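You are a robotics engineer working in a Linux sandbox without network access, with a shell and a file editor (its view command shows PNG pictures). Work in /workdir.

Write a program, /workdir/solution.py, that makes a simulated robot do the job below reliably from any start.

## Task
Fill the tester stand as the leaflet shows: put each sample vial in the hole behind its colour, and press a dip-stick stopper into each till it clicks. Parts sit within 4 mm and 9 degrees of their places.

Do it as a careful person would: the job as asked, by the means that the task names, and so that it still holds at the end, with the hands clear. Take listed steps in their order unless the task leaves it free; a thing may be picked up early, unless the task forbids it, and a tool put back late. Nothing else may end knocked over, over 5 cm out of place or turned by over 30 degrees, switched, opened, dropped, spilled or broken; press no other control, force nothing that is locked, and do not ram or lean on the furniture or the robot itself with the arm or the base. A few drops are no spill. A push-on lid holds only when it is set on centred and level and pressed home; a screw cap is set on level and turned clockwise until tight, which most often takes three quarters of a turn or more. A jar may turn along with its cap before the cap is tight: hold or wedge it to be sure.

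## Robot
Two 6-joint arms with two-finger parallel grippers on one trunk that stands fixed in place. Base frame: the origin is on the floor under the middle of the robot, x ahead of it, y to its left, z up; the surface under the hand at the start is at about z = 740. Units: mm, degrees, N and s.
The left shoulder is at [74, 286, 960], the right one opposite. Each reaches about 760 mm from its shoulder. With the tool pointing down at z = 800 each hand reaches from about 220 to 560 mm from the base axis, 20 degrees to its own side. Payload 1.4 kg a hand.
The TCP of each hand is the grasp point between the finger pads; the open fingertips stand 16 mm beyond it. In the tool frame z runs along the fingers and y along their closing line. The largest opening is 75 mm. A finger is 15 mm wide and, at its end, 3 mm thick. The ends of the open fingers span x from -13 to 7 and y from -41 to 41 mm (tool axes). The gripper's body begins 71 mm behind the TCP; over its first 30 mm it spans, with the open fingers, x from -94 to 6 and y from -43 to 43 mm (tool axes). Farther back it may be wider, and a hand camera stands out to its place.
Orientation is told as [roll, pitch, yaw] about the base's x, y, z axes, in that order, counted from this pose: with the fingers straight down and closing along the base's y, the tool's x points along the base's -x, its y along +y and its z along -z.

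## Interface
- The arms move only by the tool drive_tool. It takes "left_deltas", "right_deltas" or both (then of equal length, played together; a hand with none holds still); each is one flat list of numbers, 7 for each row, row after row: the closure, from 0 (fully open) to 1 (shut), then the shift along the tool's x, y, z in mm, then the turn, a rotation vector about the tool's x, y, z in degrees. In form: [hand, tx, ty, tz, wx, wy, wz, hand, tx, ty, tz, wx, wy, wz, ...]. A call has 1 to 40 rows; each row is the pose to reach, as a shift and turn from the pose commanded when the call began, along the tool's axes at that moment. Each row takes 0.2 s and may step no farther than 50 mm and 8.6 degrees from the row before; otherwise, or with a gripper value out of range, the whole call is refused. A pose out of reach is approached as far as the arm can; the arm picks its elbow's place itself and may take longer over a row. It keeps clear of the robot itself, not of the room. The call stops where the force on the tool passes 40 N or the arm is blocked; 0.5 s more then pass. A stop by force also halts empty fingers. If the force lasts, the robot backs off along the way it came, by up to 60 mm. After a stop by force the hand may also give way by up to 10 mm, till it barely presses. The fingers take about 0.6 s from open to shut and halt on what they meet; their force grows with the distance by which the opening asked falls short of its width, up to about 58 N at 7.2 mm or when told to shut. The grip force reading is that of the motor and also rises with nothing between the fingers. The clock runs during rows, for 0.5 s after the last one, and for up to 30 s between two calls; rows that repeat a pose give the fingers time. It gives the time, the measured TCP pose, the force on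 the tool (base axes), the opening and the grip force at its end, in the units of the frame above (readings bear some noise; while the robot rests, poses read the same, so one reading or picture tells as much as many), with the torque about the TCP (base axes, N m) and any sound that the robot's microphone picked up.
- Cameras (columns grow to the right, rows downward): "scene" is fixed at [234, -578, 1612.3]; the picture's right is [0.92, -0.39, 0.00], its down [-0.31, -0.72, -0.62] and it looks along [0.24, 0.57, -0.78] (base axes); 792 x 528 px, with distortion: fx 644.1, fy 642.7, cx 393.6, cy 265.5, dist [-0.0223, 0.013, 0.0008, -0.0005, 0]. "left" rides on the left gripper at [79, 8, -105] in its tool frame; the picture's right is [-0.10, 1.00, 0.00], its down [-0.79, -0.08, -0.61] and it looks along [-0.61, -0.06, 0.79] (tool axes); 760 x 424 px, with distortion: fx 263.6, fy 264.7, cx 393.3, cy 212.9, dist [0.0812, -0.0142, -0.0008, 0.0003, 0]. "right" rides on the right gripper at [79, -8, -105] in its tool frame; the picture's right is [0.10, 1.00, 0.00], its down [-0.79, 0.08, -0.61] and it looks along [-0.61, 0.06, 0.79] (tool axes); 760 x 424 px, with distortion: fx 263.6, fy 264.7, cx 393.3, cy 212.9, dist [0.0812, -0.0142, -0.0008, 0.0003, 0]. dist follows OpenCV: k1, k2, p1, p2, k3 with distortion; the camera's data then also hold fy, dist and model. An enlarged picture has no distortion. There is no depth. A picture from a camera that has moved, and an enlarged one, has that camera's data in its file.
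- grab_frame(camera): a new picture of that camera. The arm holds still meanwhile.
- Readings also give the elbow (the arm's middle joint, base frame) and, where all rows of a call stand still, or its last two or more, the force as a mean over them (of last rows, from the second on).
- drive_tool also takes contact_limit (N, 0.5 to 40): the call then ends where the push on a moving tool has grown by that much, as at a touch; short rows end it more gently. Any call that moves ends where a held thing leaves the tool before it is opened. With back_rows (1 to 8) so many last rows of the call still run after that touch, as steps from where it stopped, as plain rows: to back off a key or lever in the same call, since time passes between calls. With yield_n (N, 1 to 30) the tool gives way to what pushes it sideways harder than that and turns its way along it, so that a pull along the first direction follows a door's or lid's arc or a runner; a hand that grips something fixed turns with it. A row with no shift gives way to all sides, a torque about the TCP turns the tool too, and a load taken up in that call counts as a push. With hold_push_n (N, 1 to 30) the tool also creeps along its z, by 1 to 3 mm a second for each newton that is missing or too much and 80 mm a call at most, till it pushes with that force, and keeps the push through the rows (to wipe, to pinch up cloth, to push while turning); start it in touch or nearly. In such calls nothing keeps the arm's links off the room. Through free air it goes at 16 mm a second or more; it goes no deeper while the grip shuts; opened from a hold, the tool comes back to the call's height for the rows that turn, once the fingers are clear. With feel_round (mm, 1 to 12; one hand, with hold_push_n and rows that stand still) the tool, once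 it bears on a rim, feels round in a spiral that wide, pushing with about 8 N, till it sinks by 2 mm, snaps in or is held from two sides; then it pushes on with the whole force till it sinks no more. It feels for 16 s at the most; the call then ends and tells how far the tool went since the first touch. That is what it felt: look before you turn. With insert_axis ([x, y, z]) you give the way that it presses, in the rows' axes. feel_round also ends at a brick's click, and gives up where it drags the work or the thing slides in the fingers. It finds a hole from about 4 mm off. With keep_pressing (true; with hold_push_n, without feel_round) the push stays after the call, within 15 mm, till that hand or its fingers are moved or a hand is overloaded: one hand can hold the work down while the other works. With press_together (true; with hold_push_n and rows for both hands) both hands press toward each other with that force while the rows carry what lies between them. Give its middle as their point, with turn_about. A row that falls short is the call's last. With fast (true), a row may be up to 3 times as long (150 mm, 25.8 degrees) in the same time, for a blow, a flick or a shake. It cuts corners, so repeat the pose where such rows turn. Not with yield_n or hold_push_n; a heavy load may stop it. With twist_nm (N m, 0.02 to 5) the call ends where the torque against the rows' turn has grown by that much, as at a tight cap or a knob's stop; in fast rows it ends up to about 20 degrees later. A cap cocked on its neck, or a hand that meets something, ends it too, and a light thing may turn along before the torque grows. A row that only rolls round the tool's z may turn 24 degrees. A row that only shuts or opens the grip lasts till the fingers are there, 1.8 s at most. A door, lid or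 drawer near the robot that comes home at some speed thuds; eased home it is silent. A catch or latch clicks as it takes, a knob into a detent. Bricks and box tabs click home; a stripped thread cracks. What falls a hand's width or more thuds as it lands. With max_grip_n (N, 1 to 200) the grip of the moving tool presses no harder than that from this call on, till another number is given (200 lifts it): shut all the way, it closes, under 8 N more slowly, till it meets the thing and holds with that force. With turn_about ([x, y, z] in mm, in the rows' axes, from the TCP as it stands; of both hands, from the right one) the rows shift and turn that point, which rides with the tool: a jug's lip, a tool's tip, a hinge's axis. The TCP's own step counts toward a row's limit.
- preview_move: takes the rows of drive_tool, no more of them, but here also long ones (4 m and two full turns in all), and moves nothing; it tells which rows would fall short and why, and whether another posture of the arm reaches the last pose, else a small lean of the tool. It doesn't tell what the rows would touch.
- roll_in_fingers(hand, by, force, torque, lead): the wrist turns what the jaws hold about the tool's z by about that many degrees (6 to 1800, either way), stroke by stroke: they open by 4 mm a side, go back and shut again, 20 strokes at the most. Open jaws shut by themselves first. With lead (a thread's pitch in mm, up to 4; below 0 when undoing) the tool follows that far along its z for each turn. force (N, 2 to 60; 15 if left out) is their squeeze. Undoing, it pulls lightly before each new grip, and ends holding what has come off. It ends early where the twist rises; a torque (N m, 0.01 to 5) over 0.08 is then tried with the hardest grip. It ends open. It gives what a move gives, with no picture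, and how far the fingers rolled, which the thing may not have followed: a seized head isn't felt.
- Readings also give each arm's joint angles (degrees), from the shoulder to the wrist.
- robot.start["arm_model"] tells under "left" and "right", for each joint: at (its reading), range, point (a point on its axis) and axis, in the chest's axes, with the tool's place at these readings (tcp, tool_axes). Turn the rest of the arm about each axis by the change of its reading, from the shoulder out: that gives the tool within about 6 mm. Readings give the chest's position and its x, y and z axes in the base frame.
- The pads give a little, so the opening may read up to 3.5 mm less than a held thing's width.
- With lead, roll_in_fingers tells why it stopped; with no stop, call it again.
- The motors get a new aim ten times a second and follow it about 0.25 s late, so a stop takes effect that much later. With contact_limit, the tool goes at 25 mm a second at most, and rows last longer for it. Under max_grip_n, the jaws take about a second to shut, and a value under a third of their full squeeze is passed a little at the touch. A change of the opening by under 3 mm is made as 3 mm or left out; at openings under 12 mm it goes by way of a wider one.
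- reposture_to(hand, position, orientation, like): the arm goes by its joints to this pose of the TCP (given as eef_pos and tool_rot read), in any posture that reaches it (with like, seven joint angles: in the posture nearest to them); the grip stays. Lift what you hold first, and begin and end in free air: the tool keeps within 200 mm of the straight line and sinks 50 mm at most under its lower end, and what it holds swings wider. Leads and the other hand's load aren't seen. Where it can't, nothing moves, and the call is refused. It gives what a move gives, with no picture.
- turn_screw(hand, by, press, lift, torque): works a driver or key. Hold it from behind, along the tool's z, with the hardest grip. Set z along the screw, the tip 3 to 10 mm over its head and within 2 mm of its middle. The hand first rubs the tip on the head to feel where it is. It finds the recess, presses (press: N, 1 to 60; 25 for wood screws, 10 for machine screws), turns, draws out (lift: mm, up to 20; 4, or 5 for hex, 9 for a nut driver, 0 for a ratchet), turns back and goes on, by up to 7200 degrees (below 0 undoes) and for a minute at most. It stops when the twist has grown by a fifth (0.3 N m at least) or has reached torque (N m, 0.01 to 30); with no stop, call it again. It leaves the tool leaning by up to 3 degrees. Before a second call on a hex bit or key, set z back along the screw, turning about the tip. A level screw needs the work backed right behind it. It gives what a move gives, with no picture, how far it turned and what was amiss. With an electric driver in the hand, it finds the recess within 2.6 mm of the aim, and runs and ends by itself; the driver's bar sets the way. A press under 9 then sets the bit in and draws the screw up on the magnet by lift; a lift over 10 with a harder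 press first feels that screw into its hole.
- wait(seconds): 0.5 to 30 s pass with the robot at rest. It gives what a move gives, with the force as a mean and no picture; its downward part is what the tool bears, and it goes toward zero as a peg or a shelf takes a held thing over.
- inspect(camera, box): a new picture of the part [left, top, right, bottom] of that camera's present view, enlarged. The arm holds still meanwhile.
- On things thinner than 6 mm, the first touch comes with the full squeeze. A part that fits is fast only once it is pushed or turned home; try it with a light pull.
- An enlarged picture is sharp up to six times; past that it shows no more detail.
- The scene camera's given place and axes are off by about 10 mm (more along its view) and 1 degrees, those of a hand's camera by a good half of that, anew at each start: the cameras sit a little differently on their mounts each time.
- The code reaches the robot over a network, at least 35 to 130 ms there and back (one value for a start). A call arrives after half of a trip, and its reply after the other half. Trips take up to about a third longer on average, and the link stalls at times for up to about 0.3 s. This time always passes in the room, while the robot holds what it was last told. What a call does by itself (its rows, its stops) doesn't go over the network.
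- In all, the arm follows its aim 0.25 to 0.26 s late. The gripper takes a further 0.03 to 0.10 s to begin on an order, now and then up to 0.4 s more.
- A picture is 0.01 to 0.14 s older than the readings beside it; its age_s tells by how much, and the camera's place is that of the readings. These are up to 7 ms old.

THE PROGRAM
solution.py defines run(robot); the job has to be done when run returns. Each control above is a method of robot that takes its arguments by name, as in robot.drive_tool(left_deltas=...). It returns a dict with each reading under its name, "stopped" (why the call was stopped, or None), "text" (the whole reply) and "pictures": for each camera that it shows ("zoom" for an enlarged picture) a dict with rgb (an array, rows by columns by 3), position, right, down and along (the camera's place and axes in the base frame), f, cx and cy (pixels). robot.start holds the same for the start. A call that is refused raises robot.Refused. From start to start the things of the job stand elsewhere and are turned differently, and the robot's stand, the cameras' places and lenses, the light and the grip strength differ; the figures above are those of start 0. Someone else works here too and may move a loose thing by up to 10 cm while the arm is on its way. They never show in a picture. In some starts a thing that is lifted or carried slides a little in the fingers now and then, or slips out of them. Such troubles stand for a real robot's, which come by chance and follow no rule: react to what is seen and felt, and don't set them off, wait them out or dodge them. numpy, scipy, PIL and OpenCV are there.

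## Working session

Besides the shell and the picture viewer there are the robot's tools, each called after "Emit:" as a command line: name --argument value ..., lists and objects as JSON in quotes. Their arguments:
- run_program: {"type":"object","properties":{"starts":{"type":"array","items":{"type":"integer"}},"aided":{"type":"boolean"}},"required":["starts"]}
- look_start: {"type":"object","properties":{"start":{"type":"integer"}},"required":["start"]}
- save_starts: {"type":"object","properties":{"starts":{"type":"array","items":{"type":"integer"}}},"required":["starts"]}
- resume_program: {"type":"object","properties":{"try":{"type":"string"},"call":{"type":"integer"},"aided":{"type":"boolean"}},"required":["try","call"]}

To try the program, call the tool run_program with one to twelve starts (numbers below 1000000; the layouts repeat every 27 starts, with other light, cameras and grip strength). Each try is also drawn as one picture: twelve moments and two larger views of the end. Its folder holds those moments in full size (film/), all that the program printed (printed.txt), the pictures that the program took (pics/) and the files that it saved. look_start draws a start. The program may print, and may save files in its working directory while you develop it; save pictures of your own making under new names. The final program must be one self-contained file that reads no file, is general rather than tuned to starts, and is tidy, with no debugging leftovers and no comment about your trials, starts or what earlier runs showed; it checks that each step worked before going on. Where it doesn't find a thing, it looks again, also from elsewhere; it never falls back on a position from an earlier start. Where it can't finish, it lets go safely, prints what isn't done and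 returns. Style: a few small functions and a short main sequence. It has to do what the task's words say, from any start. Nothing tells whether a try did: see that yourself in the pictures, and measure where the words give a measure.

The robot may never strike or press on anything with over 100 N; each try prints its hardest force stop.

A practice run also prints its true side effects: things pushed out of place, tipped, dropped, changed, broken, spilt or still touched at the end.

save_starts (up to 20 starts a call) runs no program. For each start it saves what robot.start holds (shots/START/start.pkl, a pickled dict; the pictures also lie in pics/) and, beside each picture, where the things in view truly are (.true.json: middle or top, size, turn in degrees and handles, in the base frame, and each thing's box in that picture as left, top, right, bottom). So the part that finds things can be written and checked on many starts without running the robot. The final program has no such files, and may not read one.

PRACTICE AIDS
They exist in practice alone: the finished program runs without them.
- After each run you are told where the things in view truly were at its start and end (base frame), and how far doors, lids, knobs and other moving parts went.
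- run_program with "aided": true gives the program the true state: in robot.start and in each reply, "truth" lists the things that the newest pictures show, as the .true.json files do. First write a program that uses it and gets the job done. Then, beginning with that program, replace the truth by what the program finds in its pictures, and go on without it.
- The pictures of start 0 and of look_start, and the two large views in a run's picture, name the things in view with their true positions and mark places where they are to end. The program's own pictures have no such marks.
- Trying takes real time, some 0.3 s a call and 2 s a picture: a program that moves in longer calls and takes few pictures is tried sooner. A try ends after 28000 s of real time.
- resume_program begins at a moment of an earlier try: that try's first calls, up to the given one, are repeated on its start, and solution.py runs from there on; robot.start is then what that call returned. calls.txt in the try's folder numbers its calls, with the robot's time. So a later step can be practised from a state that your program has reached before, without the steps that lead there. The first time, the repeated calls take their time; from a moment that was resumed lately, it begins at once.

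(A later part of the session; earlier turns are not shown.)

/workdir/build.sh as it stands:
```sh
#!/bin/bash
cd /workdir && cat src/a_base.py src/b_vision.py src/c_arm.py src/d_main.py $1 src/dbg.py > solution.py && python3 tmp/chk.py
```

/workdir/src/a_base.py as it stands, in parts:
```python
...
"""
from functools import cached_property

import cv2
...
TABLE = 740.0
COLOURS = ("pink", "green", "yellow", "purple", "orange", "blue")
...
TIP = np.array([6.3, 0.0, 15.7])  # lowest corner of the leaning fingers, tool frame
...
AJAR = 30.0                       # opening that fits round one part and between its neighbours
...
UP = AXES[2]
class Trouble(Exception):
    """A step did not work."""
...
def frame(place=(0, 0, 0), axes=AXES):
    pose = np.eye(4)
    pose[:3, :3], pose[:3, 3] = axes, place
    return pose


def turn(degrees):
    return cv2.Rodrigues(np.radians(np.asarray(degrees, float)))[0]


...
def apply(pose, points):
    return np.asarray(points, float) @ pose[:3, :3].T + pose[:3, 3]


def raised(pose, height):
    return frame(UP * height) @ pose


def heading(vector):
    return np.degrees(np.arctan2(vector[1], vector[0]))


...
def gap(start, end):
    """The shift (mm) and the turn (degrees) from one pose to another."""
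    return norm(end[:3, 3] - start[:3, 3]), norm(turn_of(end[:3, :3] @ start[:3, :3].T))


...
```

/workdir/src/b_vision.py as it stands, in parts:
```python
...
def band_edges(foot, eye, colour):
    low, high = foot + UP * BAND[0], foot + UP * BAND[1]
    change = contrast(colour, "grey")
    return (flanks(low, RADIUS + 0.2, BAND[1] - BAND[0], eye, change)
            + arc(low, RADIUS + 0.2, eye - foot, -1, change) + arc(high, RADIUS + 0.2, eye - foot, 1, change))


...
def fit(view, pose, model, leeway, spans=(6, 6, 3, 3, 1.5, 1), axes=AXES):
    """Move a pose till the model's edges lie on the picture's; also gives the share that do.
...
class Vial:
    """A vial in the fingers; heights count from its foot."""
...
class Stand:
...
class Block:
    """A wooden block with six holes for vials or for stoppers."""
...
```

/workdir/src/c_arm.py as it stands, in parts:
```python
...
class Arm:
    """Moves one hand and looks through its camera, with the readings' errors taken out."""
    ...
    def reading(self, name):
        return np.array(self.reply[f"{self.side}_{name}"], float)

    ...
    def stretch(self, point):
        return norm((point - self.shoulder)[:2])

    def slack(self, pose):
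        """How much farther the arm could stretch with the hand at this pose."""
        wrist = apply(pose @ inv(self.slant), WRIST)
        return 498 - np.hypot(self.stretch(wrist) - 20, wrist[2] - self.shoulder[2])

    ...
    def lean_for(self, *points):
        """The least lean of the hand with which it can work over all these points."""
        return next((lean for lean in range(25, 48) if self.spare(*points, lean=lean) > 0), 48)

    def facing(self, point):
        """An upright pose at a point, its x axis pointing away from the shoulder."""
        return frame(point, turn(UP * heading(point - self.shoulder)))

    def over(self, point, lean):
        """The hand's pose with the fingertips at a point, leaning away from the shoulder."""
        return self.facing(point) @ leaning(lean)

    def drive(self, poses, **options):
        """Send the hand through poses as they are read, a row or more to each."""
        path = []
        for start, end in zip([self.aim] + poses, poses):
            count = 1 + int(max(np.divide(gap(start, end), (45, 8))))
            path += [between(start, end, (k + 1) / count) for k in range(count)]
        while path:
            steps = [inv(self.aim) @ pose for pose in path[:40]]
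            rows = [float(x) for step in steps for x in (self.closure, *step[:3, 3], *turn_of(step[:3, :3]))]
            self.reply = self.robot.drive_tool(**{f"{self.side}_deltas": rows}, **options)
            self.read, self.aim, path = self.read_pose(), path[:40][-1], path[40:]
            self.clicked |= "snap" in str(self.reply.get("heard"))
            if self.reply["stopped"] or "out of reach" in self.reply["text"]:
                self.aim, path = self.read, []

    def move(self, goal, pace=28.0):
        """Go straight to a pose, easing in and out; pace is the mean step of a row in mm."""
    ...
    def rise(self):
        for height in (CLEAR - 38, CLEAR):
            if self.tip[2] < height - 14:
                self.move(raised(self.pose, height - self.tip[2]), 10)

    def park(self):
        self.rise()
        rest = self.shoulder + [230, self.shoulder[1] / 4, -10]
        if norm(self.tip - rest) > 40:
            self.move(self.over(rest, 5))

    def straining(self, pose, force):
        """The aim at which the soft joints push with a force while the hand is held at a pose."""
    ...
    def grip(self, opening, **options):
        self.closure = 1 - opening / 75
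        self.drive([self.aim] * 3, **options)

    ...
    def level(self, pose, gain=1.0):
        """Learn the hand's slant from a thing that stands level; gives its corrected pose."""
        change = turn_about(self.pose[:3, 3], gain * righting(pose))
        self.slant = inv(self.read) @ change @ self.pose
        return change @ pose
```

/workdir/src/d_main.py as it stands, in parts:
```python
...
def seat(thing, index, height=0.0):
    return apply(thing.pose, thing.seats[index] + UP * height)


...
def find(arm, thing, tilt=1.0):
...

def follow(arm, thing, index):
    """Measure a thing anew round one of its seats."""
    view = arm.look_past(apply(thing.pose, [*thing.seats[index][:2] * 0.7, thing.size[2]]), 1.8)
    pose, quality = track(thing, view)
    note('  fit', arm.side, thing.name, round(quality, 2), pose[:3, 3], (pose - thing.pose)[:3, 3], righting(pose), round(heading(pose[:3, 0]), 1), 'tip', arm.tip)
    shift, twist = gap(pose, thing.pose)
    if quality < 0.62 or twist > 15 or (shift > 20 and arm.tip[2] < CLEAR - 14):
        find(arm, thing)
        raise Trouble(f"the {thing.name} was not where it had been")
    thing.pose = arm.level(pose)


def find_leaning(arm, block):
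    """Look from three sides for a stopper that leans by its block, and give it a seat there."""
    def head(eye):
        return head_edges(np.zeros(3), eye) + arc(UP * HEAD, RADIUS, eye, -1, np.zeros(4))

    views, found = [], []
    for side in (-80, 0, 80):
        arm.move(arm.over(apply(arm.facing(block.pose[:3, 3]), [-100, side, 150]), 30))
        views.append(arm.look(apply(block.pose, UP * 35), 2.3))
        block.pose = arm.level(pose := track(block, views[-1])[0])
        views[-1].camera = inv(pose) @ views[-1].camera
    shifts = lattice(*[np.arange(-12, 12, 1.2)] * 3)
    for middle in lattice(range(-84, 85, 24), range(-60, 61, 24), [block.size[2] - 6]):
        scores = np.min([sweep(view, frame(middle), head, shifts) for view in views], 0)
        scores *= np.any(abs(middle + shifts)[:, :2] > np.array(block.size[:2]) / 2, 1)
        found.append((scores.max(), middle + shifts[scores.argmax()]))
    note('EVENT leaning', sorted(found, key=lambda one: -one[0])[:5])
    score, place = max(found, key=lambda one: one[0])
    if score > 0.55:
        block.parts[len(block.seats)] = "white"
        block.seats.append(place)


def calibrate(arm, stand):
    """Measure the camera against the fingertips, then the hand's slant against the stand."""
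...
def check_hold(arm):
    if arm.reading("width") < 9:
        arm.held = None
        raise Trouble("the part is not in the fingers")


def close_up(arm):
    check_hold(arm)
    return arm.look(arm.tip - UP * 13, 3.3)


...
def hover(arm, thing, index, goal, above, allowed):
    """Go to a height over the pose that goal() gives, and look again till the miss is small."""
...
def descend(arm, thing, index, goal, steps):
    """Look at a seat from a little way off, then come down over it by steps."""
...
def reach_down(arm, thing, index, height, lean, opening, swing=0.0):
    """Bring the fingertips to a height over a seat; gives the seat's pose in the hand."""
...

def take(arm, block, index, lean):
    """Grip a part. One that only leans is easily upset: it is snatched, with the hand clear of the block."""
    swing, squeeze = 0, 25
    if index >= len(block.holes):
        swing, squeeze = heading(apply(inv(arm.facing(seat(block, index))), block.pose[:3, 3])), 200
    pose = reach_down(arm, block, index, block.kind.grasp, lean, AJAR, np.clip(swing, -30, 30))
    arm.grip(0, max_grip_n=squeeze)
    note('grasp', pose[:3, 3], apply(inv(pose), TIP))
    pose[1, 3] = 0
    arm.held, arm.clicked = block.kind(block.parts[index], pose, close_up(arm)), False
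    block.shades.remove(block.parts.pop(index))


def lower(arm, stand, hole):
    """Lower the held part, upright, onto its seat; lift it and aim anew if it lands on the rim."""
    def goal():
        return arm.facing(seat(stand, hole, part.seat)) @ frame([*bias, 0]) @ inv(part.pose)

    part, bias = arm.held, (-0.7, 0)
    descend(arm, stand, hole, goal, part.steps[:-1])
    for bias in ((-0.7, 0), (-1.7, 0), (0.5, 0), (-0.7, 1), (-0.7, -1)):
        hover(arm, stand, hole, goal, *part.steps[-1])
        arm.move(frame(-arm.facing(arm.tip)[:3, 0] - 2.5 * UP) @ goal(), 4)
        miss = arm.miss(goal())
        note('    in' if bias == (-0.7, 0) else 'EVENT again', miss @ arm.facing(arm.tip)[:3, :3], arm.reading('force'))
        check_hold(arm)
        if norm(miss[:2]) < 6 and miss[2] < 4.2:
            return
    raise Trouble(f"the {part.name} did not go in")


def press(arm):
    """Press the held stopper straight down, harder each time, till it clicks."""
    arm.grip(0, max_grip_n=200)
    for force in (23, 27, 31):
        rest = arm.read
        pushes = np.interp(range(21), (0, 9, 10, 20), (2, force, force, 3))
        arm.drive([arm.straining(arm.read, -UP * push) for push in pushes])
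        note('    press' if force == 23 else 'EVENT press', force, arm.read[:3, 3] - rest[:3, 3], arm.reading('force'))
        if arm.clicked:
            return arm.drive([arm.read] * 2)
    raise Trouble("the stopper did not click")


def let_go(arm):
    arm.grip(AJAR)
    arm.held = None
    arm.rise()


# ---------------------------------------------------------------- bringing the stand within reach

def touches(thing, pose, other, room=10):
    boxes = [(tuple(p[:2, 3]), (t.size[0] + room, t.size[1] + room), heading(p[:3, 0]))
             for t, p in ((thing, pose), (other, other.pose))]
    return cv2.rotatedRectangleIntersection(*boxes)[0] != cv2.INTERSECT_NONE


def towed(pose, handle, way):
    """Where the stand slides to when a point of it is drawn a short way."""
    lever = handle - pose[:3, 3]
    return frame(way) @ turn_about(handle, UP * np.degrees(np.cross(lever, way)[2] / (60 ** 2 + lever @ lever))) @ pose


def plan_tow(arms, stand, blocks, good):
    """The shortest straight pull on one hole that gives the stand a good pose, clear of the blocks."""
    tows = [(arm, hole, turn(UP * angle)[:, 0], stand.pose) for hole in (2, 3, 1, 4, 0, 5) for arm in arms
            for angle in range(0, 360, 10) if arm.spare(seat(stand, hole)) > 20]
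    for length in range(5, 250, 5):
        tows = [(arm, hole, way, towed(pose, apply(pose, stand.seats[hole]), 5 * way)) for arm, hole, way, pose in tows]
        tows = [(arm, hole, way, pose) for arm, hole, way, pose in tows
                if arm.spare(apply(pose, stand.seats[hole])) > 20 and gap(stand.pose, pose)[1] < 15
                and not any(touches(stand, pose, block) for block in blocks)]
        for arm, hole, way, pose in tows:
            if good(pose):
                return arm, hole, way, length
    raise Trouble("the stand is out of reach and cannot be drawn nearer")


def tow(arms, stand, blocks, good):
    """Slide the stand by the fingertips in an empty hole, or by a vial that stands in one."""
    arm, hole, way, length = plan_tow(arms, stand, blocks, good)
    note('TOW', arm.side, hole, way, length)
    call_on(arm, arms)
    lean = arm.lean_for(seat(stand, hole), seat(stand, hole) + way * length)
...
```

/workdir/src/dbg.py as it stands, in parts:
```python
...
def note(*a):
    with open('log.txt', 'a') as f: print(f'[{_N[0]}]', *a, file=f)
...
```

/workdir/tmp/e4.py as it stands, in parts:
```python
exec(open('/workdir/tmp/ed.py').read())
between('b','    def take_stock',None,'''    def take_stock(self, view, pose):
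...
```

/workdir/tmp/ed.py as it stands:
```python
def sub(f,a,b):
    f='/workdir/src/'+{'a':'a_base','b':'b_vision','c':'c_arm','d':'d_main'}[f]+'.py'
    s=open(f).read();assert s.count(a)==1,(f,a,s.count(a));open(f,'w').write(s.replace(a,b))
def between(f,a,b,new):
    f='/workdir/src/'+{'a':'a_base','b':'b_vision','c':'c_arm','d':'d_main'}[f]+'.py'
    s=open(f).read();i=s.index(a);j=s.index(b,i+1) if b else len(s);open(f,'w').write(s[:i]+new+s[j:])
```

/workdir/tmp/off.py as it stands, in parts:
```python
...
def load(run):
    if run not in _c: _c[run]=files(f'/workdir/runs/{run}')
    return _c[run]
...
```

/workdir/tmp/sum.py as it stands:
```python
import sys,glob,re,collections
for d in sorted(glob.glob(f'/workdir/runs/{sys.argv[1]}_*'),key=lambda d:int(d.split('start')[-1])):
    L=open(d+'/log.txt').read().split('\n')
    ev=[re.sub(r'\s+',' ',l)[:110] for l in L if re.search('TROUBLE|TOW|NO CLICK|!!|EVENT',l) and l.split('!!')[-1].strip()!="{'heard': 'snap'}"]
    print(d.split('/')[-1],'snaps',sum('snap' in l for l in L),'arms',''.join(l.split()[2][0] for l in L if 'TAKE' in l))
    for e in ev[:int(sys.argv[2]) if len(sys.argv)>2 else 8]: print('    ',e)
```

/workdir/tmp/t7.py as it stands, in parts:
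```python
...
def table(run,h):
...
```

```bash
cd /workdir && cp -r src src_023 && python3 - <<'E'
exec(open('tmp/ed.py').read())
between('d','def take','def press','''def take(arm, block, index, lean):
    """Grip a part. One that only leans is easily upset: it is snatched, with the hand clear of the block."""
    swing, squeeze = 0, 25
    if index >= len(block.holes):
        swing, squeeze = heading(apply(inv(arm.facing(seat(block, index))), block.pose[:3, 3])), 200
        lean = max(lean, 32)
    pose = reach_down(arm, block, index, block.kind.grasp, lean, AJAR, np.clip(swing, -30, 30))
    arm.grip(0, max_grip_n=squeeze)
    note('grasp', pose[:3, 3], apply(inv(pose), TIP))
    pose[1, 3] = 0
    del block.seats[len(block.holes):]
    arm.held, arm.clicked = block.kind(block.parts.pop(index), pose, close_up(arm)), False


def lower(arm, thing, index, height=0.0):
    """Lower the held part, upright, onto a seat; lift it and aim anew if it lands on the rim."""
    def goal():
        return arm.facing(seat(thing, index, height)) @ frame([*bias, 0]) @ inv(part.pose)

    part, bias = arm.held, (-0.7, 0)
    descend(arm, thing, index, goal, part.steps[:-1])
    for bias in ((-0.7, 0), (-1.7, 0), (0.5, 0), (-0.7, 1), (-0.7, -1)):
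        hover(arm, thing, index, goal, *part.steps[-1])
        arm.move(frame(-arm.facing(arm.tip)[:3, 0] - 2.5 * UP) @ goal(), 4)
        miss = arm.miss(goal())
        note('    in' if bias == (-0.7, 0) else 'EVENT again', miss @ arm.facing(arm.tip)[:3, :3], arm.reading('force'), 'slack', arm.slack(goal()))
        check_hold(arm)
        if norm(miss[:2]) < 6 and miss[2] < 4.2:
            return
    raise Trouble(f"the {part.name} did not go in")


''')
sub('d','''    follow(arm, thing, index)
    for step in steps:
''','''    follow(arm, thing, index)
    if arm.slack(goal()) < -20:
        raise Trouble(f"the {thing.name} is out of reach")
    for step in steps:
''')
between('d','def let_go','# ---------------------------------------------------------------- bringing','''def let_go(arm):
    arm.grip(AJAR)
    arm.held = None
    arm.rise()


def insert(arm, stand, hole):
    lower(arm, stand, hole, arm.held.seat)
    if isinstance(arm.held, Stopper):
        press(arm)


def put_back(arm, block):
    free = set(range(len(block.holes))) - set(block.parts)
    lower(arm, block, min(free, key=lambda index: arm.stretch(seat(block, index))))


def deliver(arm, step, *place):
    """Do a step that seats the held part, anew after a miss, and then let go."""
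    for last in (False, False, True):
        try:
            step(arm, *place)
            return let_go(arm)
        except Trouble as trouble:
            note('TROUBLE', trouble)
            if last or not arm.held:
                raise


def empty_hand(arm, block):
    """Return a held part to its block or, failing that, set it down on the table."""
    with suppress(Trouble):
        if arm.held:
            deliver(arm, put_back, block)
    if arm.held:
        arm.park()
        arm.move(raised(arm.pose, TABLE + 8 - apply(arm.pose @ arm.held.pose, UP * arm.held.end)[2]), 8)
        let_go(arm)


def check_vial(arm, stand, hole):
    """See that the vial of a hole's colour stands in it, upright and all the way down."""
    view = follow(arm, stand, hole)
    place = frame(seat(stand, hole))
    pose, quality = fit(view, place, lambda eye: band_edges(np.zeros(3), eye, COLOURS[hole]), (1, 1, 5, 1, 1, 1))
    note('  vial', hole, round(quality, 2), (pose - place)[:3, 3])
    if quality < 0.4 or gap(place, pose)[0] > 5:
        stand.filled.discard(hole)
        raise Trouble("the vial does not stand in its hole")


''')
sub('d','''    """Measure a thing anew round one of its seats."""''','''    """Measure a thing anew round one of its seats; gives the view."""''')
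sub('d','''        raise Trouble(f"the {thing.name} was not where it had been")
    thing.pose = arm.level(pose)
''','''        raise Trouble(f"the {thing.name} was not where it had been")
    thing.pose = arm.level(pose)
    view.camera = arm.pose @ arm.lens
    return view
''')
between('d','def plan_tow',None,'''def plan_tow(bench, good):
    """The shortest straight pull on one hole that gives the stand a good pose, clear of the blocks."""
    stand = bench.stand
    tows = [(arm, hole, turn(UP * angle)[:, 0], stand.pose) for hole in (2, 3, 1, 4, 0, 5) for arm in bench.arms
            for angle in range(0, 360, 10) if arm.spare(seat(stand, hole)) > 20]
    for length in range(5, 250, 5):
        tows = [(arm, hole, way, towed(pose, apply(pose, stand.seats[hole]), 5 * way)) for arm, hole, way, pose in tows]
        tows = [(arm, hole, way, pose) for arm, hole, way, pose in tows
                if arm.spare(apply(pose, stand.seats[hole])) > 20 and gap(stand.pose, pose)[1] < 15
                and not any(touches(stand, pose, block) for block in bench.blocks)]
        for arm, hole, way, pose in tows:
            if good(pose):
                return arm, hole, way, length
    raise Trouble("the stand is out of reach and cannot be drawn nearer")


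def tow(bench, good):
    """Slide the stand by the fingertips in an empty hole, or by a vial that stands in one."""
    stand, (arm, hole, way, length) = bench.stand, plan_tow(bench, good)
    note('TOW', arm.side, hole, way, length)
    call_on(bench, arm)
    lean = arm.lean_for(seat(stand, hole), seat(stand, hole) + way * length)
    height, opening = (Vial.grasp, AJAR) if hole in stand.filled else (12, 0)
    reach_down(arm, stand, hole, height, lean, opening)
    arm.grip(0, max_grip_n=25)
    steps = [(0, 1), (0, 2)] + [(gone, 3) for gone in range(0, length + 6, 5)] + [(length, 2), (length, 1)]
    arm.drive([arm.straining(frame(way * gone) @ arm.read, (5 * way - 4 * UP) * k / 3) for gone, k in steps])
    arm.move(arm.pose)
    arm.grip(opening)
    find(arm, stand)


# ---------------------------------------------------------------- the job

def call_on(bench, arm):
    """Get the other arm out of this one's way."""
    if bench.arm is not arm:
        bench.arm.park()
        bench.arm = arm


def survey(bench):
    """Measure each hand against the stand, and find the block on its side."""
    for arm, block in reversed(list(zip(bench.arms, bench.blocks))):
        call_on(bench, arm)
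        calibrate(arm, bench.stand)
        find(arm, block)


def choose(bench, block, shade, target):
    """The reach to spare, the arm and the seat in the block that make the easiest way to a target."""
    seats = [index for index in block.parts if block.parts[index] == shade]
    if not seats:
        raise Trouble(f"no {shade} {block.kind.name} was found")
    options = [(arm.spare(seat(block, index), target), arm, index)
               for arm in bench.arms for index in [k for k in seats if k >= len(block.holes)] or seats]
    return max(options, key=lambda option: (min(option[0], 10), option[1].spare(seat(block, option[2]))))


def fetch(bench, block, shade, hole):
    """Pick up the part for a hole, having drawn the stand nearer if no hand reaches both."""
    def spare(pose):
        return choose(bench, block, shade, apply(pose, stand.seats[hole]))[0]

    stand = bench.stand
    if spare(stand.pose) < 0:
        tow(bench, lambda pose: spare(pose) > 15)
    if spare(stand.pose) < -10:
        raise Trouble("the hole is out of reach")
    _, arm, index = choose(bench, block, shade, seat(stand, hole))
    call_on(bench, arm)
    note('TAKE', arm.side, shade, index, hole, arm.lean_for(seat(block, index), seat(stand, hole)), block.parts)
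    take(arm, block, index, arm.lean_for(seat(block, index), seat(stand, hole)))


def fill(bench, block, shade, hole):
    """Put one part in its place; after a mishap, take stock of its block and begin anew."""
    for attempt in range(5):
        try:
            if attempt:
                find(bench.arm, block)
            fetch(bench, block, shade, hole)
            deliver(bench.arm, insert, bench.stand, hole)
            bench.stand.filled.add(hole)
            check_vial(bench.arm, bench.stand, hole)
            block.shades.remove(shade)
            return
        except Trouble as trouble:
            note('TROUBLE fill', trouble)
            reason = trouble
            empty_hand(bench.arm, block)
    print(f"Not done: the {block.kind.name} for {COLOURS[hole]}, as {reason}.")


def place_vials(bench):
    arm, block = bench.arms[0], bench.blocks[0]
    for hole in sorted(range(6), key=lambda hole: -arm.stretch(seat(bench.stand, hole))):
        fill(bench, block, COLOURS[hole], hole)


def place_stoppers(bench):
    """The far vials come first, but a leaning stopper, which sits askew in the hand, goes to the nearest."""
    arm, block = bench.arms[1], bench.blocks[1]
    call_on(bench, arm)
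    find(arm, block)
    askew = len(block.parts) < len(block.shades) and find_leaning(arm, block)
    for hole in sorted(bench.stand.filled, key=lambda hole: arm.stretch(seat(bench.stand, hole)), reverse=not askew):
        fill(bench, block, "white", hole)


def run(robot):
    arms = Arm(robot, "left"), Arm(robot, "right")
    blocks = Block(Vial, 16, 5, 8.4, COLOURS), Block(Stopper, 46, 46, 6.1, ["white"] * 6)
    bench = SimpleNamespace(arms=arms, arm=arms[0], stand=Stand(), blocks=blocks)
    try:
        survey(bench)
        place_vials(bench)
        place_stoppers(bench)
    except (Trouble, robot.Refused) as trouble:
        print(f"Not done: {len(blocks[0].shades)} vials and {len(blocks[1].shades)} stoppers, as {trouble}.")
    for arm in arms:
        arm.park()
''')
sub('d','''        block.seats.append(place)
''','''        block.seats.append(place)
    return score > 0.55
''')
sub('a','''from functools import cached_property
''','''from contextlib import suppress
from functools import cached_property
from types import SimpleNamespace
''')
E
./build.sh; cat tmp/chk.py | head -30
```

```text
import dis,builtins,types,sys,re
src=open('/workdir/solution.py').read();code=compile(src,'solution.py','exec');G={};exec(code,G)
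used=set()
def walk(c):
    for i in dis.get_instructions(c):
        if i.opname in('LOAD_GLOBAL','LOAD_NAME','LOAD_ATTR'): used.add(i.argval)
        if i.opname=='LOAD_GLOBAL' and i.argval not in G and not hasattr(builtins,i.argval): print('UNDEFINED',i.argval,'in',c.co_name)
    for k in c.co_consts:
        if isinstance(k,types.CodeType): walk(k)
walk(code)
if len(sys.argv)>1: print('unused',[n for n in set(G)|set(re.findall(r'def (\w+)',src)) if n not in used and not n.startswith('_')])
```

```bash
cd /workdir && python3 - <<'E'
exec(open('tmp/ed.py').read())
between('d','def check_vial','# ---------------------------------------------------------------- bringing','''def sees_vial(arm, stand, hole):
    """Whether the vial of a hole's colour stands in it, all the way down."""
    arm.rise()
    for side in (0, 50, -50):
        if side:
            arm.move(arm.over(apply(arm.facing(seat(stand, hole)), [-70, side, 135]), 30))
        with suppress(Trouble):
            view, place = follow(arm, stand, hole), frame(seat(stand, hole))
            pose, quality = fit(view, place, lambda eye: band_edges(np.zeros(3), eye, COLOURS[hole]), (1, 1, 5, 1, 1, 1))
            note('  vial' if not side else 'EVENT vial', hole, round(quality, 2), (pose - place)[:3, 3])
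            if quality > 0.4 and gap(place, pose)[0] < 5:
                return True
    return False


''')
between('d','def fill','def place_vials','''def fill(bench, block, shade, hole):
    """Put one part in its place; after a mishap, take stock of its block and begin anew."""
    reason = "it was not seen in its place"
    for attempt in range(5):
        bench.arm.clicked = False
        try:
            if attempt:
                find(bench.arm, block)
            fetch(bench, block, shade, hole)
            deliver(bench.arm, insert, bench.stand, hole)
        except Trouble as trouble:
            note('TROUBLE fill', trouble)
            reason = trouble
            empty_hand(bench.arm, block)
        if bench.arm.clicked if block.kind is Stopper else sees_vial(bench.arm, bench.stand, hole):
            bench.stand.filled.add(hole)
            return block.shades.remove(shade)
    print(f"Not done: the {block.kind.name} for {COLOURS[hole]}, as {reason}.")


''')
E
./build.sh
```

```text
(no output)
```

Emit:
run_program --starts '[20,15,16,17,19,21]' --aided true

```text
start 20: the program ran to its end; ended at 548 s after 487 calls; force stops 0; side effects: none; picture: runs/028_start20/film.png
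truly, at the start (base frame, mm): marble tester stand middle [530.0, 13.0, 753.0], turned -109.0 degrees; pink sample vial middle [398.0, 152.0, 768.0], turned -62.0 degrees; green sample vial middle [382.0, 100.0, 768.0], turned -62.0 degrees; yellow sample vial middle [380.0, 185.0, 768.0], turned -62.0 degrees; purple sample vial middle [346.0, 167.0, 768.0], turned -62.0 degrees; orange sample vial middle [416.0, 118.0, 768.0], turned -62.0 degrees; blue sample vial middle [364.0, 134.0, 768.0], turned -62.0 degrees; dip-stick stopper middle [530.0, -158.0, 772.0], turned -77.0 degrees; dip-stick stopper middle [538.0, -195.0, 772.0], turned -77.0 degrees; dip-stick stopper middle [534.0, -256.0, 772.0], turned 33.0 degrees; dip-stick stopper middle [567.0, -149.0, 772.0], turned -77.0 degrees; dip-stick stopper middle [576.0, -186.0, 772.0], turned -77.0 degrees; dip-stick stopper middle [584.0, -224.0, 772.0], turned -77.0 degrees; vial block middle [381.0, 143.0, 748.0], turned -62.0 degrees; yellow roll-on bottle middle [445.0, -460.0, 773.0], turned -90.0 degrees; purple roll-on bottle middle [445.0, -404.0, 773.0], turned -90.0 degrees
truly, at the end (base frame, mm): marble tester stand middle [530.0, 13.0, 753.0], turned -109.0 degrees; pink sample vial middle [567.0, 90.0, 771.0], turned -62.0 degrees; green sample vial middle [556.0, 57.0, 771.0], turned -54.0 degrees; yellow sample vial middle [545.0, 25.0, 771.0], turned -70.0 degrees; purple sample vial middle [534.0, -7.0, 771.0], turned -72.0 degrees; orange sample vial middle [523.0, -39.0, 771.0], turned -71.0 degrees; blue sample vial middle [512.0, -72.0, 771.0], turned -72.0 degrees; dip-stick stopper middle [523.0, -39.0, 781.0], turned -64.0 degrees; dip-stick stopper middle [534.0, -7.0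, 781.0], turned -57.0 degrees; dip-stick stopper middle [512.0, -72.0, 781.0], turned 29.0 degrees; dip-stick stopper middle [545.0, 25.0, 781.0], turned -59.0 degrees; dip-stick stopper middle [556.0, 57.0, 781.0], turned -51.0 degrees; dip-stick stopper middle [567.0, 90.0, 781.0], turned -47.0 degrees; blue roll-on bottle middle [445.0, -348.0, 773.0], turned -90.0 degrees; purple roll-on bottle middle [445.0, -404.0, 773.0], turned -90.0 degrees; yellow roll-on bottle middle [445.0, -460.0, 773.0], turned -90.0 degrees

start 15: the program ran to its end; ended at 508 s after 467 calls; force stops 0; side effects: none; picture: runs/028_start15/film.png
truly, at the start (base frame, mm): marble tester stand middle [513.0, -53.0, 753.0], turned 30.0 degrees; pink sample vial middle [541.0, 188.0, 768.0], turned -85.0 degrees; green sample vial middle [507.0, 147.0, 768.0], turned -85.0 degrees; yellow sample vial middle [538.0, 226.0, 768.0], turned -85.0 degrees; purple sample vial middle [500.0, 223.0, 768.0], turned -85.0 degrees; orange sample vial middle [545.0, 150.0, 768.0], turned -85.0 degrees; blue sample vial middle [504.0, 185.0, 768.0], turned -85.0 degrees; dip-stick stopper middle [525.0, -174.0, 772.0], turned -112.0 degrees; dip-stick stopper middle [510.0, -209.0, 772.0], turned -112.0 degrees; dip-stick stopper middle [496.0, -244.0, 772.0], turned -112.0 degrees; dip-stick stopper middle [560.0, -188.0, 772.0], turned -112.0 degrees; dip-stick stopper middle [546.0, -223.0, 772.0], turned -112.0 degrees; dip-stick stopper middle [532.0, -259.0, 772.0], turned -112.0 degrees; purple roll-on bottle middle [495.0, -454.0, 773.0], turned -90.0 degrees; yellow roll-on bottle middle [495.0, -510.0, 773.0], turned -90.0 degrees; blue roll-on bottle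 middle [495.0, -398.0, 773.0], turned -90.0 degrees
truly, at the end (base frame, mm): marble tester stand middle [513.0, -53.0, 753.0], turned 30.0 degrees; pink sample vial middle [435.0, -86.0, 771.0], turned -116.0 degrees; green sample vial middle [464.0, -69.0, 771.0], turned -107.0 degrees; yellow sample vial middle [493.0, -52.0, 771.0], turned -116.0 degrees; purple sample vial middle [522.0, -36.0, 771.0], turned -113.0 degrees; orange sample vial middle [552.0, -19.0, 771.0], turned -102.0 degrees; blue sample vial middle [583.0, -2.0, 771.0], turned -100.0 degrees; dip-stick stopper middle [493.0, -52.0, 781.0], turned -97.0 degrees; dip-stick stopper middle [552.0, -19.0, 781.0], turned -94.0 degrees; dip-stick stopper middle [583.0, -2.0, 781.0], turned -90.0 degrees; dip-stick stopper middle [435.0, -86.0, 781.0], turned -94.0 degrees; dip-stick stopper middle [464.0, -69.0, 781.0], turned -92.0 degrees; dip-stick stopper middle [522.0, -36.0, 781.0], turned -88.0 degrees; blue roll-on bottle middle [495.0, -398.0, 773.0], turned -90.0 degrees; purple roll-on bottle middle [495.0, -454.0, 773.0], turned -90.0 degrees; yellow roll-on bottle middle [495.0, -510.0, 773.0], turned -90.0 degrees

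start 16: the program ran to its end; ended at 457 s after 403 calls; force stops 0; side effects: none; picture: runs/028_start16/film.png
truly, at the start (base frame, mm): marble tester stand middle [518.0, -22.0, 753.0], turned -152.0 degrees; pink sample vial middle [505.0, 189.0, 768.0], turned -54.0 degrees; green sample vial middle [496.0, 136.0, 768.0], turned -54.0 degrees; yellow sample vial middle [483.0, 219.0, 768.0], turned -54.0 degrees; purple sample vial middle [452.0, 197.0, 768.0], turned -54.0 degrees; orange sample vial middle [527.0, 158.0, 768.0], turned -54.0 degrees; blue sample vial middle [474.0, 166.0, 768.0], turned -54.0 degrees; dip-stick stopper middle [486.0, -144.0, 772.0], turned -112.0 degrees; dip-stick stopper middle [472.0, -179.0, 772.0], turned -112.0 degrees; dip-stick stopper middle [458.0, -214.0, 772.0], turned -112.0 degrees; dip-stick stopper middle [522.0, -158.0, 772.0], turned -112.0 degrees; dip-stick stopper middle [507.0, -193.0, 772.0], turned -112.0 degrees; dip-stick stopper middle [493.0, -228.0, 772.0], turned -112.0 degrees; vial block middle [490.0, 178.0, 748.0], turned -54.0 degrees; purple roll-on bottle middle [495.0, -454.0, 773.0], turned -90.0 degrees; yellow roll-on bottle middle [495.0, -510.0, 773.0], turned -90.0 degrees
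truly, at the end (base frame, mm): marble tester stand middle [518.0, -22.0, 753.0], turned -152.0 degrees; pink sample vial middle [598.0, 9.0, 771.0], turned -68.0 degrees; green sample vial middle [567.0, -7.0, 771.0], turned -64.0 degrees; yellow sample vial middle [537.0, -23.0, 771.0], turned -76.0 degrees; purple sample vial middle [507.0, -39.0, 771.0], turned -76.0 degrees; orange sample vial middle [477.0, -56.0, 771.0], turned -79.0 degrees; blue sample vial middle [447.0, -71.0, 771.0], turned -81.0 degrees; dip-stick stopper middle [507.0, -39.0, 781.0], turned -103.0 degrees; dip-stick stopper middle [567.0, -7.0, 781.0], turned -98.0 degrees; dip-stick stopper middle [598.0, 9.0, 781.0], turned -94.0 degrees; dip-stick stopper middle [447.0, -71.0, 781.0], turned -99.0 degrees; dip-stick stopper middle [477.0, -56.0, 781.0], turned -95.0 degrees; dip-stick stopper middle [537.0, -23.0, 781.0], turned -92.0 degrees; blue roll-on bottle middle [495.0, -398.0, 773.0], turned -90.0 degrees; purple roll-on bottle middle [495.0, -454.0, 773.0], turned -90.0 degrees; yellow roll-on bottle middle [495.0, -510.0, 773.0], turned -90.0 degrees

start 17: the program ran to its end; ended at 534 s after 479 calls; force stops 0; side effects: none; picture: runs/028_start17/film.png
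truly, at the start (base frame, mm): marble tester stand middle [440.0, -88.0, 753.0], turned -145.0 degrees; pink sample vial middle [572.0, 131.0, 768.0], turned -95.0 degrees; green sample vial middle [531.0, 96.0, 768.0], turned -95.0 degrees; yellow sample vial middle [576.0, 168.0, 768.0], turned -95.0 degrees; purple sample vial middle [538.0, 172.0, 768.0], turned -95.0 degrees; orange sample vial middle [569.0, 93.0, 768.0], turned -95.0 degrees; blue sample vial middle [535.0, 134.0, 768.0], turned -95.0 degrees; dip-stick stopper middle [370.0, -225.0, 772.0], turned -80.0 degrees; dip-stick stopper middle [376.0, -263.0, 772.0], turned -80.0 degrees; dip-stick stopper middle [383.0, -300.0, 772.0], turned -80.0 degrees; dip-stick stopper middle [407.0, -219.0, 772.0], turned -80.0 degrees; dip-stick stopper middle [414.0, -256.0, 772.0], turned -80.0 degrees; dip-stick stopper middle [420.0, -294.0, 772.0], turned -80.0 degrees; stopper block middle [395.0, -260.0, 763.0], turned -80.0 degrees; blue roll-on bottle middle [445.0, -398.0, 773.0], turned -90.0 degrees; red roll-on bottle middle [505.0, -398.0, 773.0], turned -90.0 degrees
truly, at the end (base frame, mm): marble tester stand middle [440.0, -88.0, 753.0], turned -145.0 degrees; pink sample vial middle [516.0, -47.0, 771.0], turned -114.0 degrees; green sample vial middle [488.0, -66.0, 771.0], turned -111.0 degrees; yellow sample vial middle [460.0, -85.0, 771.0], turned -125.0 degrees; purple sample vial middle [432.0, -105.0, 771.0], turned -127.0 degrees; orange sample vial middle [405.0, -125.0, 771.0], turned -121.0 degrees; blue sample vial middle [377.0, -144.0, 771.0], turned -127.0 degrees; dip-stick stopper middle [516.0, -47.0, 781.0], turned -65.0 degrees; dip-stick stopper middle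 [488.0, -66.0, 781.0], turned -58.0 degrees; dip-stick stopper middle [460.0, -85.0, 781.0], turned -52.0 degrees; dip-stick stopper middle [432.0, -105.0, 781.0], turned -66.0 degrees; dip-stick stopper middle [405.0, -125.0, 781.0], turned -56.0 degrees; dip-stick stopper middle [377.0, -144.0, 781.0], turned -56.0 degrees; blue roll-on bottle middle [445.0, -398.0, 773.0], turned -90.0 degrees; stopper block middle [391.0, -259.0, 763.0], turned -80.0 degrees; purple roll-on bottle middle [445.0, -454.0, 773.0], turned -90.0 degrees

start 19: the program ran to its end; ended at 507 s after 440 calls; force stops 0; side effects: none; picture: runs/028_start19/film.png
truly, at the start (base frame, mm): marble tester stand middle [492.0, -64.0, 753.0], turned -83.0 degrees; pink sample vial middle [509.0, 146.0, 768.0], turned -78.0 degrees; green sample vial middle [480.0, 101.0, 768.0], turned -78.0 degrees; yellow sample vial middle [501.0, 183.0, 768.0], turned -78.0 degrees; purple sample vial middle [464.0, 175.0, 768.0], turned -78.0 degrees; orange sample vial middle [517.0, 109.0, 768.0], turned -78.0 degrees; blue sample vial middle [472.0, 138.0, 768.0], turned -78.0 degrees; dip-stick stopper middle [442.0, -214.0, 772.0], turned -99.0 degrees; dip-stick stopper middle [437.0, -252.0, 772.0], turned -99.0 degrees; dip-stick stopper middle [431.0, -289.0, 772.0], turned -99.0 degrees; dip-stick stopper middle [480.0, -220.0, 772.0], turned -99.0 degrees; dip-stick stopper middle [474.0, -257.0, 772.0], turned -99.0 degrees; dip-stick stopper middle [468.0, -295.0, 772.0], turned -99.0 degrees; stopper block middle [455.0, -254.0, 763.0], turned -99.0 degrees; blue roll-on bottle middle [445.0, -398.0, 773.0], turned -90.0 degrees; red roll-on bottle middle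 [505.0, -398.0, 773.0], turned -90.0 degrees
truly, at the end (base frame, mm): marble tester stand middle [492.0, -64.0, 753.0], turned -83.0 degrees; pink sample vial middle [491.0, 22.0, 771.0], turned -91.0 degrees; green sample vial middle [495.0, -12.0, 771.0], turned -86.0 degrees; yellow sample vial middle [499.0, -46.0, 771.0], turned -102.0 degrees; purple sample vial middle [503.0, -79.0, 771.0], turned -103.0 degrees; orange sample vial middle [508.0, -114.0, 771.0], turned -105.0 degrees; blue sample vial middle [511.0, -147.0, 771.0], turned -100.0 degrees; dip-stick stopper middle [499.0, -46.0, 781.0], turned -85.0 degrees; dip-stick stopper middle [495.0, -12.0, 781.0], turned -70.0 degrees; dip-stick stopper middle [491.0, 22.0, 781.0], turned -63.0 degrees; dip-stick stopper middle [511.0, -147.0, 781.0], turned -96.0 degrees; dip-stick stopper middle [508.0, -114.0, 781.0], turned -82.0 degrees; dip-stick stopper middle [503.0, -79.0, 781.0], turned -73.0 degrees; blue roll-on bottle middle [445.0, -398.0, 773.0], turned -90.0 degrees; purple roll-on bottle middle [445.0, -454.0, 773.0], turned -90.0 degrees; yellow roll-on bottle middle [445.0, -510.0, 773.0], turned -90.0 degrees

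start 21: the program ran to its end; ended at 510 s after 435 calls; force stops 0; side effects: none; picture: runs/028_start21/film.png
truly, at the start (base frame, mm): marble tester stand middle [531.0, 71.0, 753.0], turned 173.0 degrees; pink sample vial middle [537.0, 235.0, 768.0], turned -90.0 degrees; green sample vial middle [499.0, 197.0, 768.0], turned -90.0 degrees; yellow sample vial middle [537.0, 273.0, 768.0], turned -90.0 degrees; purple sample vial middle [499.0, 273.0, 768.0], turned -90.0 degrees; orange sample vial middle [537.0, 197.0, 768.0], turned -90.0 degrees; blue sample vial middle [499.0, 235.0, 768.0], turned -90.0 degrees; dip-stick stopper middle [539.0, -83.0, 772.0], turned -128.0 degrees; dip-stick stopper middle [516.0, -113.0, 772.0], turned -128.0 degrees; dip-stick stopper middle [492.0, -143.0, 772.0], turned -128.0 degrees; dip-stick stopper middle [569.0, -107.0, 772.0], turned -128.0 degrees; dip-stick stopper middle [546.0, -137.0, 772.0], turned -128.0 degrees; dip-stick stopper middle [522.0, -167.0, 772.0], turned -128.0 degrees; yellow roll-on bottle middle [445.0, -410.0, 773.0], turned -90.0 degrees; vial block middle [518.0, 235.0, 748.0], turned -90.0 degrees; purple roll-on bottle middle [445.0, -354.0, 773.0], turned -90.0 degrees
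truly, at the end (base frame, mm): marble tester stand middle [531.0, 71.0, 753.0], turned 173.0 degrees; pink sample vial middle [613.0, 50.0, 771.0], turned -104.0 degrees; green sample vial middle [580.0, 55.0, 771.0], turned -99.0 degrees; yellow sample vial middle [547.0, 59.0, 771.0], turned -115.0 degrees; purple sample vial middle [513.0, 63.0, 771.0], turned -114.0 degrees; orange sample vial middle [478.0, 67.0, 771.0], turned -102.0 degrees; blue sample vial middle [445.0, 72.0, 771.0], turned -112.0 degrees; dip-stick stopper middle [613.0, 50.0, 781.0], turned -113.0 degrees; dip-stick stopper middle [513.0, 63.0, 781.0], turned -112.0 degrees; dip-stick stopper middle [580.0, 55.0, 781.0], turned -118.0 degrees; dip-stick stopper middle [445.0, 72.0, 781.0], turned -105.0 degrees; dip-stick stopper middle [478.0, 67.0, 781.0], turned -106.0 degrees; dip-stick stopper middle [547.0, 59.0, 781.0], turned -107.0 degrees; purple roll-on bottle middle [445.0, -354.0, 773.0], turned -90.0 degrees; yellow roll-on bottle middle [445.0, -410.0, 773.0], turned -90.0 degrees; blue roll-on bottle middle [445.0, -298.0, 773.0], turned -90.0 degrees
```

```bash
cd /workdir; python3 tmp/sum.py 028 12; grep -h "  vial [0-5]" runs/028_*/log.txt | awk '{print $4,$5,$6,$7,$8}' | tr '\n' ';'
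```

```text
028_start15 snaps 6 arms llllllrrrrrr
     [198] EVENT slip [array([ 0.9, -0.8]), array([ 0.4, -0.3]), array([-0.2, 0.2]), array([-0.6, 0.6]), array([ 0.
028_start16 snaps 6 arms llllllrrrrrr
     [190] EVENT slip [array([ 1.2, -1. ]), array([ 0.8, -0.7]), array([-0.1, 0.1]), array([-0.2, 0.2]), array([ 1.
028_start17 snaps 6 arms llllllrrrrrr
     [220] EVENT slip [array([-1. , -2.4]), array([-1.3, -2.1]), array([-0.9, -2.4]), array([-1.2, -2.2]), array([-
028_start19 snaps 7 arms llllllrrrrrr
     [242] EVENT slip [array([2.7, 0.4]), array([2.7, 0.3]), array([ 3. , -0.4]), array([2.9, 0.2]), array([2.7, 0.
     [295] !! {'heard': 'pop'}
     [399] EVENT again [0.8 0.3 2.5] [0.1 0.5 0.5] slack 95.99910955656219
028_start20 snaps 6 arms llllllrrrrrr
     [200] EVENT slip [array([-1.5, 1.3]), array([-0.9, 0.7]), array([-1.3, 1.1]), array([-0.6, 0.4]), array([-1.6,
     [224] EVENT leaning [(np.float64(0.7032140566666966), array([ 62.4, -39.6, 43.6])), (np.float64(0.360152631980
     [250] EVENT slip [array([ 0.8, -10.5]), array([ 0.6, -10.7]), array([ 0.9, -10.3]), array([ 0.7, -11. ]), arra
     [454] EVENT slip [array([ 3.9, -15.2]), array([ 1.1, -0.6]), array([ 1.2, -0.4]), array([ 1.2, -0.4]), array([
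028_start21 snaps 6 arms lllllllrrrrr
     [227] EVENT slip [array([0.8, 6.9]), array([1.7, 0.5]), array([1.8, 0.1]), array([1.7, 0.5]), array([1.7, 0.5]
0.83 [ 0.5 0. -0.7];0.87 [ 0. 0. -1.];0.83 [-0. 0.2 -1.2] ;0.87 [ 0.1 0.5 -0.5];0.7 [-0.2 0.3 -0.9] ;0.93 [0.3 0.6 0.2] ;0.93 [-0.2 -0.3 -0.6] ;0.78 [ 0.3 -0.8 -1.6];0.89 [-0.1 -0.8 -1. ];0.8 [ 0.2 -0.3 -1.4];0.85 [ 0. -0.9 -0.1];0.8 [ 0.5 -0.4 -1.2];0.85 [ 0.2 -0.1 -1.6];0.76 [ 0.8 -0.3 -1.9];0.91 [ 0.5 -0.9 -1.7];0.78 [ 0.4 -0.7 -1.4];0.7 [ 0.8 -1.2 -0.7];0.8 [ 1.1 -0.7 -1.5];0.83 [ 0.2 -0.7 -1.;0.87 [ 0.2 0.5 -1.2];0.85 [ 0.1 0.5 -1.2];0.89 [-0.2 0.7 -0.5] ;0.76 [ 0.7 0.2 -1.3];0.89 [-0.3 0.4 -0.7] ;0.8 [ 0.3 -0.6 -1.3];0.85 [ 0.3 0.1 -0.6];0.85 [ 0.4 0. -1.4];0.89 [ 0.2 0.1 -0.8];0.76 [ 0.8 -0.5 -0.5];0.96 [-0.3 -0.6 -0.9] ;0.87 [-0.2 -0.5 -1.1] ;0.76 [ 0.8 0. -1.4];0.89 [-0. 0.3 -0.5] ;0.78 [ 0.2 -0.7 -1.5];0.87 [ 0.2 -0.7 -1.5];0.78 [-0.2 -0.6 -0.6] ;
```

```bash
cd /workdir && awk -F'[][]' '$2>=278 && $2<=302' runs/028_start19/log.txt | cut -c1-170; grep "snap\|pop" runs/028_start19/log.txt; grep -l "pop" runs/*/log.txt; python3 - <<'E'
import pickle,numpy as np
log,_=pickle.load(open('runs/028_start19/log.pkl','rb'))
for n,k,kw,r in log:
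    if 291<=n<=300 and k=='drive_tool':
        p=np.array(r['right_eef_pos'])
        T=sorted(r['truth'],key=lambda t:np.linalg.norm(np.array(t['centre'])-p))[:2]
        print(n,r.get('heard'),p,r['right_width'],r['right_force'],[(t['name'][:5],t['centre'],t['tilt']) for t in T],{a:b for a,b in kw.items() if 'deltas' not in a})
E
```

```text
[279]   fit right tester stand 0.88 [487.5 -59.2 741.9] [-0.1  1.9 -0.2] [-0.1  0.4  0. ] -86.1 tip [490.9 -11.3 856.3]
[279]     miss 59 [-1.8 -1.7 -0. ] [-0.6 -0.7 -1. ]
[281]   fit right tester stand 0.89 [485.9 -58.3 742. ] [-0.7  1.1  0.1] [ 0.1 -0.   0. ] -86.0 tip [490.4  -9.9 847.1]
[281]     miss 46 [-1.3 -1.7  3.7] [-0.5 -0.2 -1.9]
[283]   fit right tester stand 0.87 [485.5 -57.6 742. ] [-0.4  0.6  0. ] [ 0.1 -0.   0. ] -86.0 tip [489.8  -9.2 844.9]
[283]     miss 46 [-1.5 -1.7  1.6] [-0.5  0.3 -2.1]
[285]   fit right tester stand 0.9 [485.1 -57.1 742. ] [-0.4  0.3  0.1] [-0. -0.  0.] -85.9 tip [489.3  -8.6 843. ]
[285]     miss 46 [-1.5 -1.3 -0.5] [-0.5  0.9 -1.8]
[287]   fit right tester stand 0.88 [485.3 -57.1 742. ] [ 0.1  0.  -0. ] [-0.1  0.1  0. ] -85.9 tip [489.3  -8.1 843.2]
[287]     miss 46 [-1.2 -1.  -0.3] [-0.6  1.2 -1.5]
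[289]   fit right tester stand 0.88 [485.2 -57.4 742.1] [ 0.1 -0.2 -0. ] [ 0.  -0.1  0. ] -86.0 tip [489.2  -6.1 828. ]
[289]     miss 28 [-0.   1.1  2.5] [-0.7  0.9 -2.1]
[291]   fit right tester stand 0.91 [485.5 -57.9 741.9] [ 0.  -0.5 -0.1] [ 0.  -0.1  0. ] -86.1 tip [489.6  -6.5 813. ]
[291]     miss 13 [-0.   1.2  2.7] [-0.8  0.7 -2.5]
[292]     in [2.7 1.  1.5] [5.6 3.4 1.3] slack 58.15077278712931
[294]    !! {'heard': 'snap'}
[294]     press 23 [-1.  -0.9 -1.6] [-6.2 -4.4  0.3]
[295]    !! {'heard': 'pop'}
[296]    !! {'heard': 'snap'}
[298] TAKE right white 5 2 25 {0: 'white', 1: 'white', 2: 'white', 5: 'white'}
[300]   fit right stopper block 0.99 [ 452.  -256.5  740.3] [-2.8 -1.7 -0.4] [ 0.2 -0.4  0. ] 77.9 tip [ 373.5 -228.6  874.3]
[302]   fit right stopper block 0.99 [ 452.2 -252.5  740.8] [-1.   3.6 -0. ] [ 0.   0.1 -0. ] 77.8 tip [ 437.4 -215.6  821.4]
[302]     miss 36 [-3.  -3.2 -2.8] [ 0.1  0.7 -1.4]
[254]    !! {'heard': 'snap'}
[294]    !! {'heard': 'snap'}
[295]    !! {'heard': 'pop'}
[296]    !! {'heard': 'snap'}
[326]    !! {'heard': 'snap'}
[364]    !! {'heard': 'snap'}
[401]    !! {'heard': 'snap'}
[435]    !! {'heard': 'snap'}
runs/028_start19/log.txt
292 None [491.   -5.8 815.7] 12.6 [5.6, 3.4, 1.3] [('dip-s', [495.0, -11.0, 782.0], 1), ('dip-s', [491.0, 22.0, 781.0], 0)] {}
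293 None [491.5  -6.9 815.5] 12.2 [0.5, -0.7, 1.6] [('dip-s', [495.0, -11.0, 782.0], 1), ('green', [496.0, -11.0, 771.0], 1)] {'max_grip_n': 200}
294 snap [490.5  -7.8 813.9] 12.2 [-6.2, -4.4, 0.3] [('dip-s', [495.0, -12.0, 781.0], 1), ('green', [495.0, -12.0, 771.0], 1)] {}
295 pop [491.8  -6.3 815. ] 12.2 [-0.6, -1.2, 0.8] [('dip-s', [496.0, -11.0, 781.0], 1), ('dip-s', [491.0, 22.0, 781.0], 0)] {}
296 snap [491.6  -6.1 815.2] 30.3 [-1.1, -0.9, -0.1] [('dip-s', [495.0, -12.0, 781.0], 0), ('dip-s', [491.0, 22.0, 781.0], 0)] {}
297 None [489.7  -6.1 847.5] 30.3 [1.3, -0.3, -0.6] [('dip-s', [495.0, -12.0, 781.0], 0), ('dip-s', [491.0, 22.0, 781.0], 0)] {}
298 None [488.6  -6.5 885.4] 30.3 [1.8, 0.3, -0.7] [('dip-s', [495.0, -12.0, 781.0], 0), ('dip-s', [491.0, 22.0, 781.0], 0)] {}
299 None [ 372.8 -228.8  891.2] 30.3 [1.1, 1.6, 0.3] [('dip-s', [441.0, -213.0, 772.0], 0), ('stopp', [454.0, -253.0, 763.0], 0)] {}
```

```bash
cd /workdir && awk -F'[][]' '$2>=388 && $2<=402' runs/028_start19/log.txt | grep -v fit | cut -c1-170; python3 - <<'E'
exec(open('tmp/ed.py').read())
between('d','def press','def let_go','''def press(arm):
    """Press the held stopper straight down, harder each time, till it has clicked and stays in."""
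    start = arm.aim
    for force in (23, 27, 31):
        arm.grip(0, max_grip_n=200)
        rest = arm.read
        pushes = np.interp(range(21), (0, 9, 10, 20), (2, force, force, 3))
        arm.drive([arm.straining(arm.read, -UP * push) for push in pushes])
        note('    press' if force == 23 else 'EVENT press', force, arm.read[:3, 3] - rest[:3, 3], arm.reading('force'))
        if arm.clicked:
            arm.grip(AJAR)
            note('    opened', arm.read[:3, 3] - rest[:3, 3])
        if arm.clicked:
            return
        arm.drive([raised(start, 3)] * 2)
    raise Trouble("the stopper did not click")


''')
sub('c','''            self.clicked |= "snap" in str(self.reply.get("heard"))
''','''            heard = str(self.reply.get("heard"))
            self.clicked = "snap" in heard or (self.clicked and "pop" not in heard)
''')
sub('d','''        if norm(miss[:2]) < 6 and miss[2] < 4.2:''','''        if arm.clicked or (norm(miss[:2]) < 6 and miss[2] < 4.2):''')
E
./build.sh
```

```text
[389]     miss 46 [-0.7 -0.5 -1.5] [-0.4  0.2 -0.7]
[391]     miss 28 [ 0.2  0.2 -0. ] [-0.6 -0.  -0.5]
[393]     miss 13 [0.6 0.1 1.4] [-0.8 -0.4 -1. ]
[394]     in [ 1.3 -0.1  5.9] [ 0.1 -1.1  3.5] slack 95.08882508730892
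[396]     miss 13 [-2.1  0.2 -5.3] [-0.3  0.2  0.3]
[398]     miss 13 [-1.   0.1 -3.7] [-0.1  0.3  1.4]
[399] EVENT again [0.8 0.3 2.5] [0.1 0.5 0.5] slack 95.99910955656219
[401]    !! {'heard': 'snap'}
[401]     press 23 [ 1.   0.3 -3.4] [0.7 1.  0.8]
```

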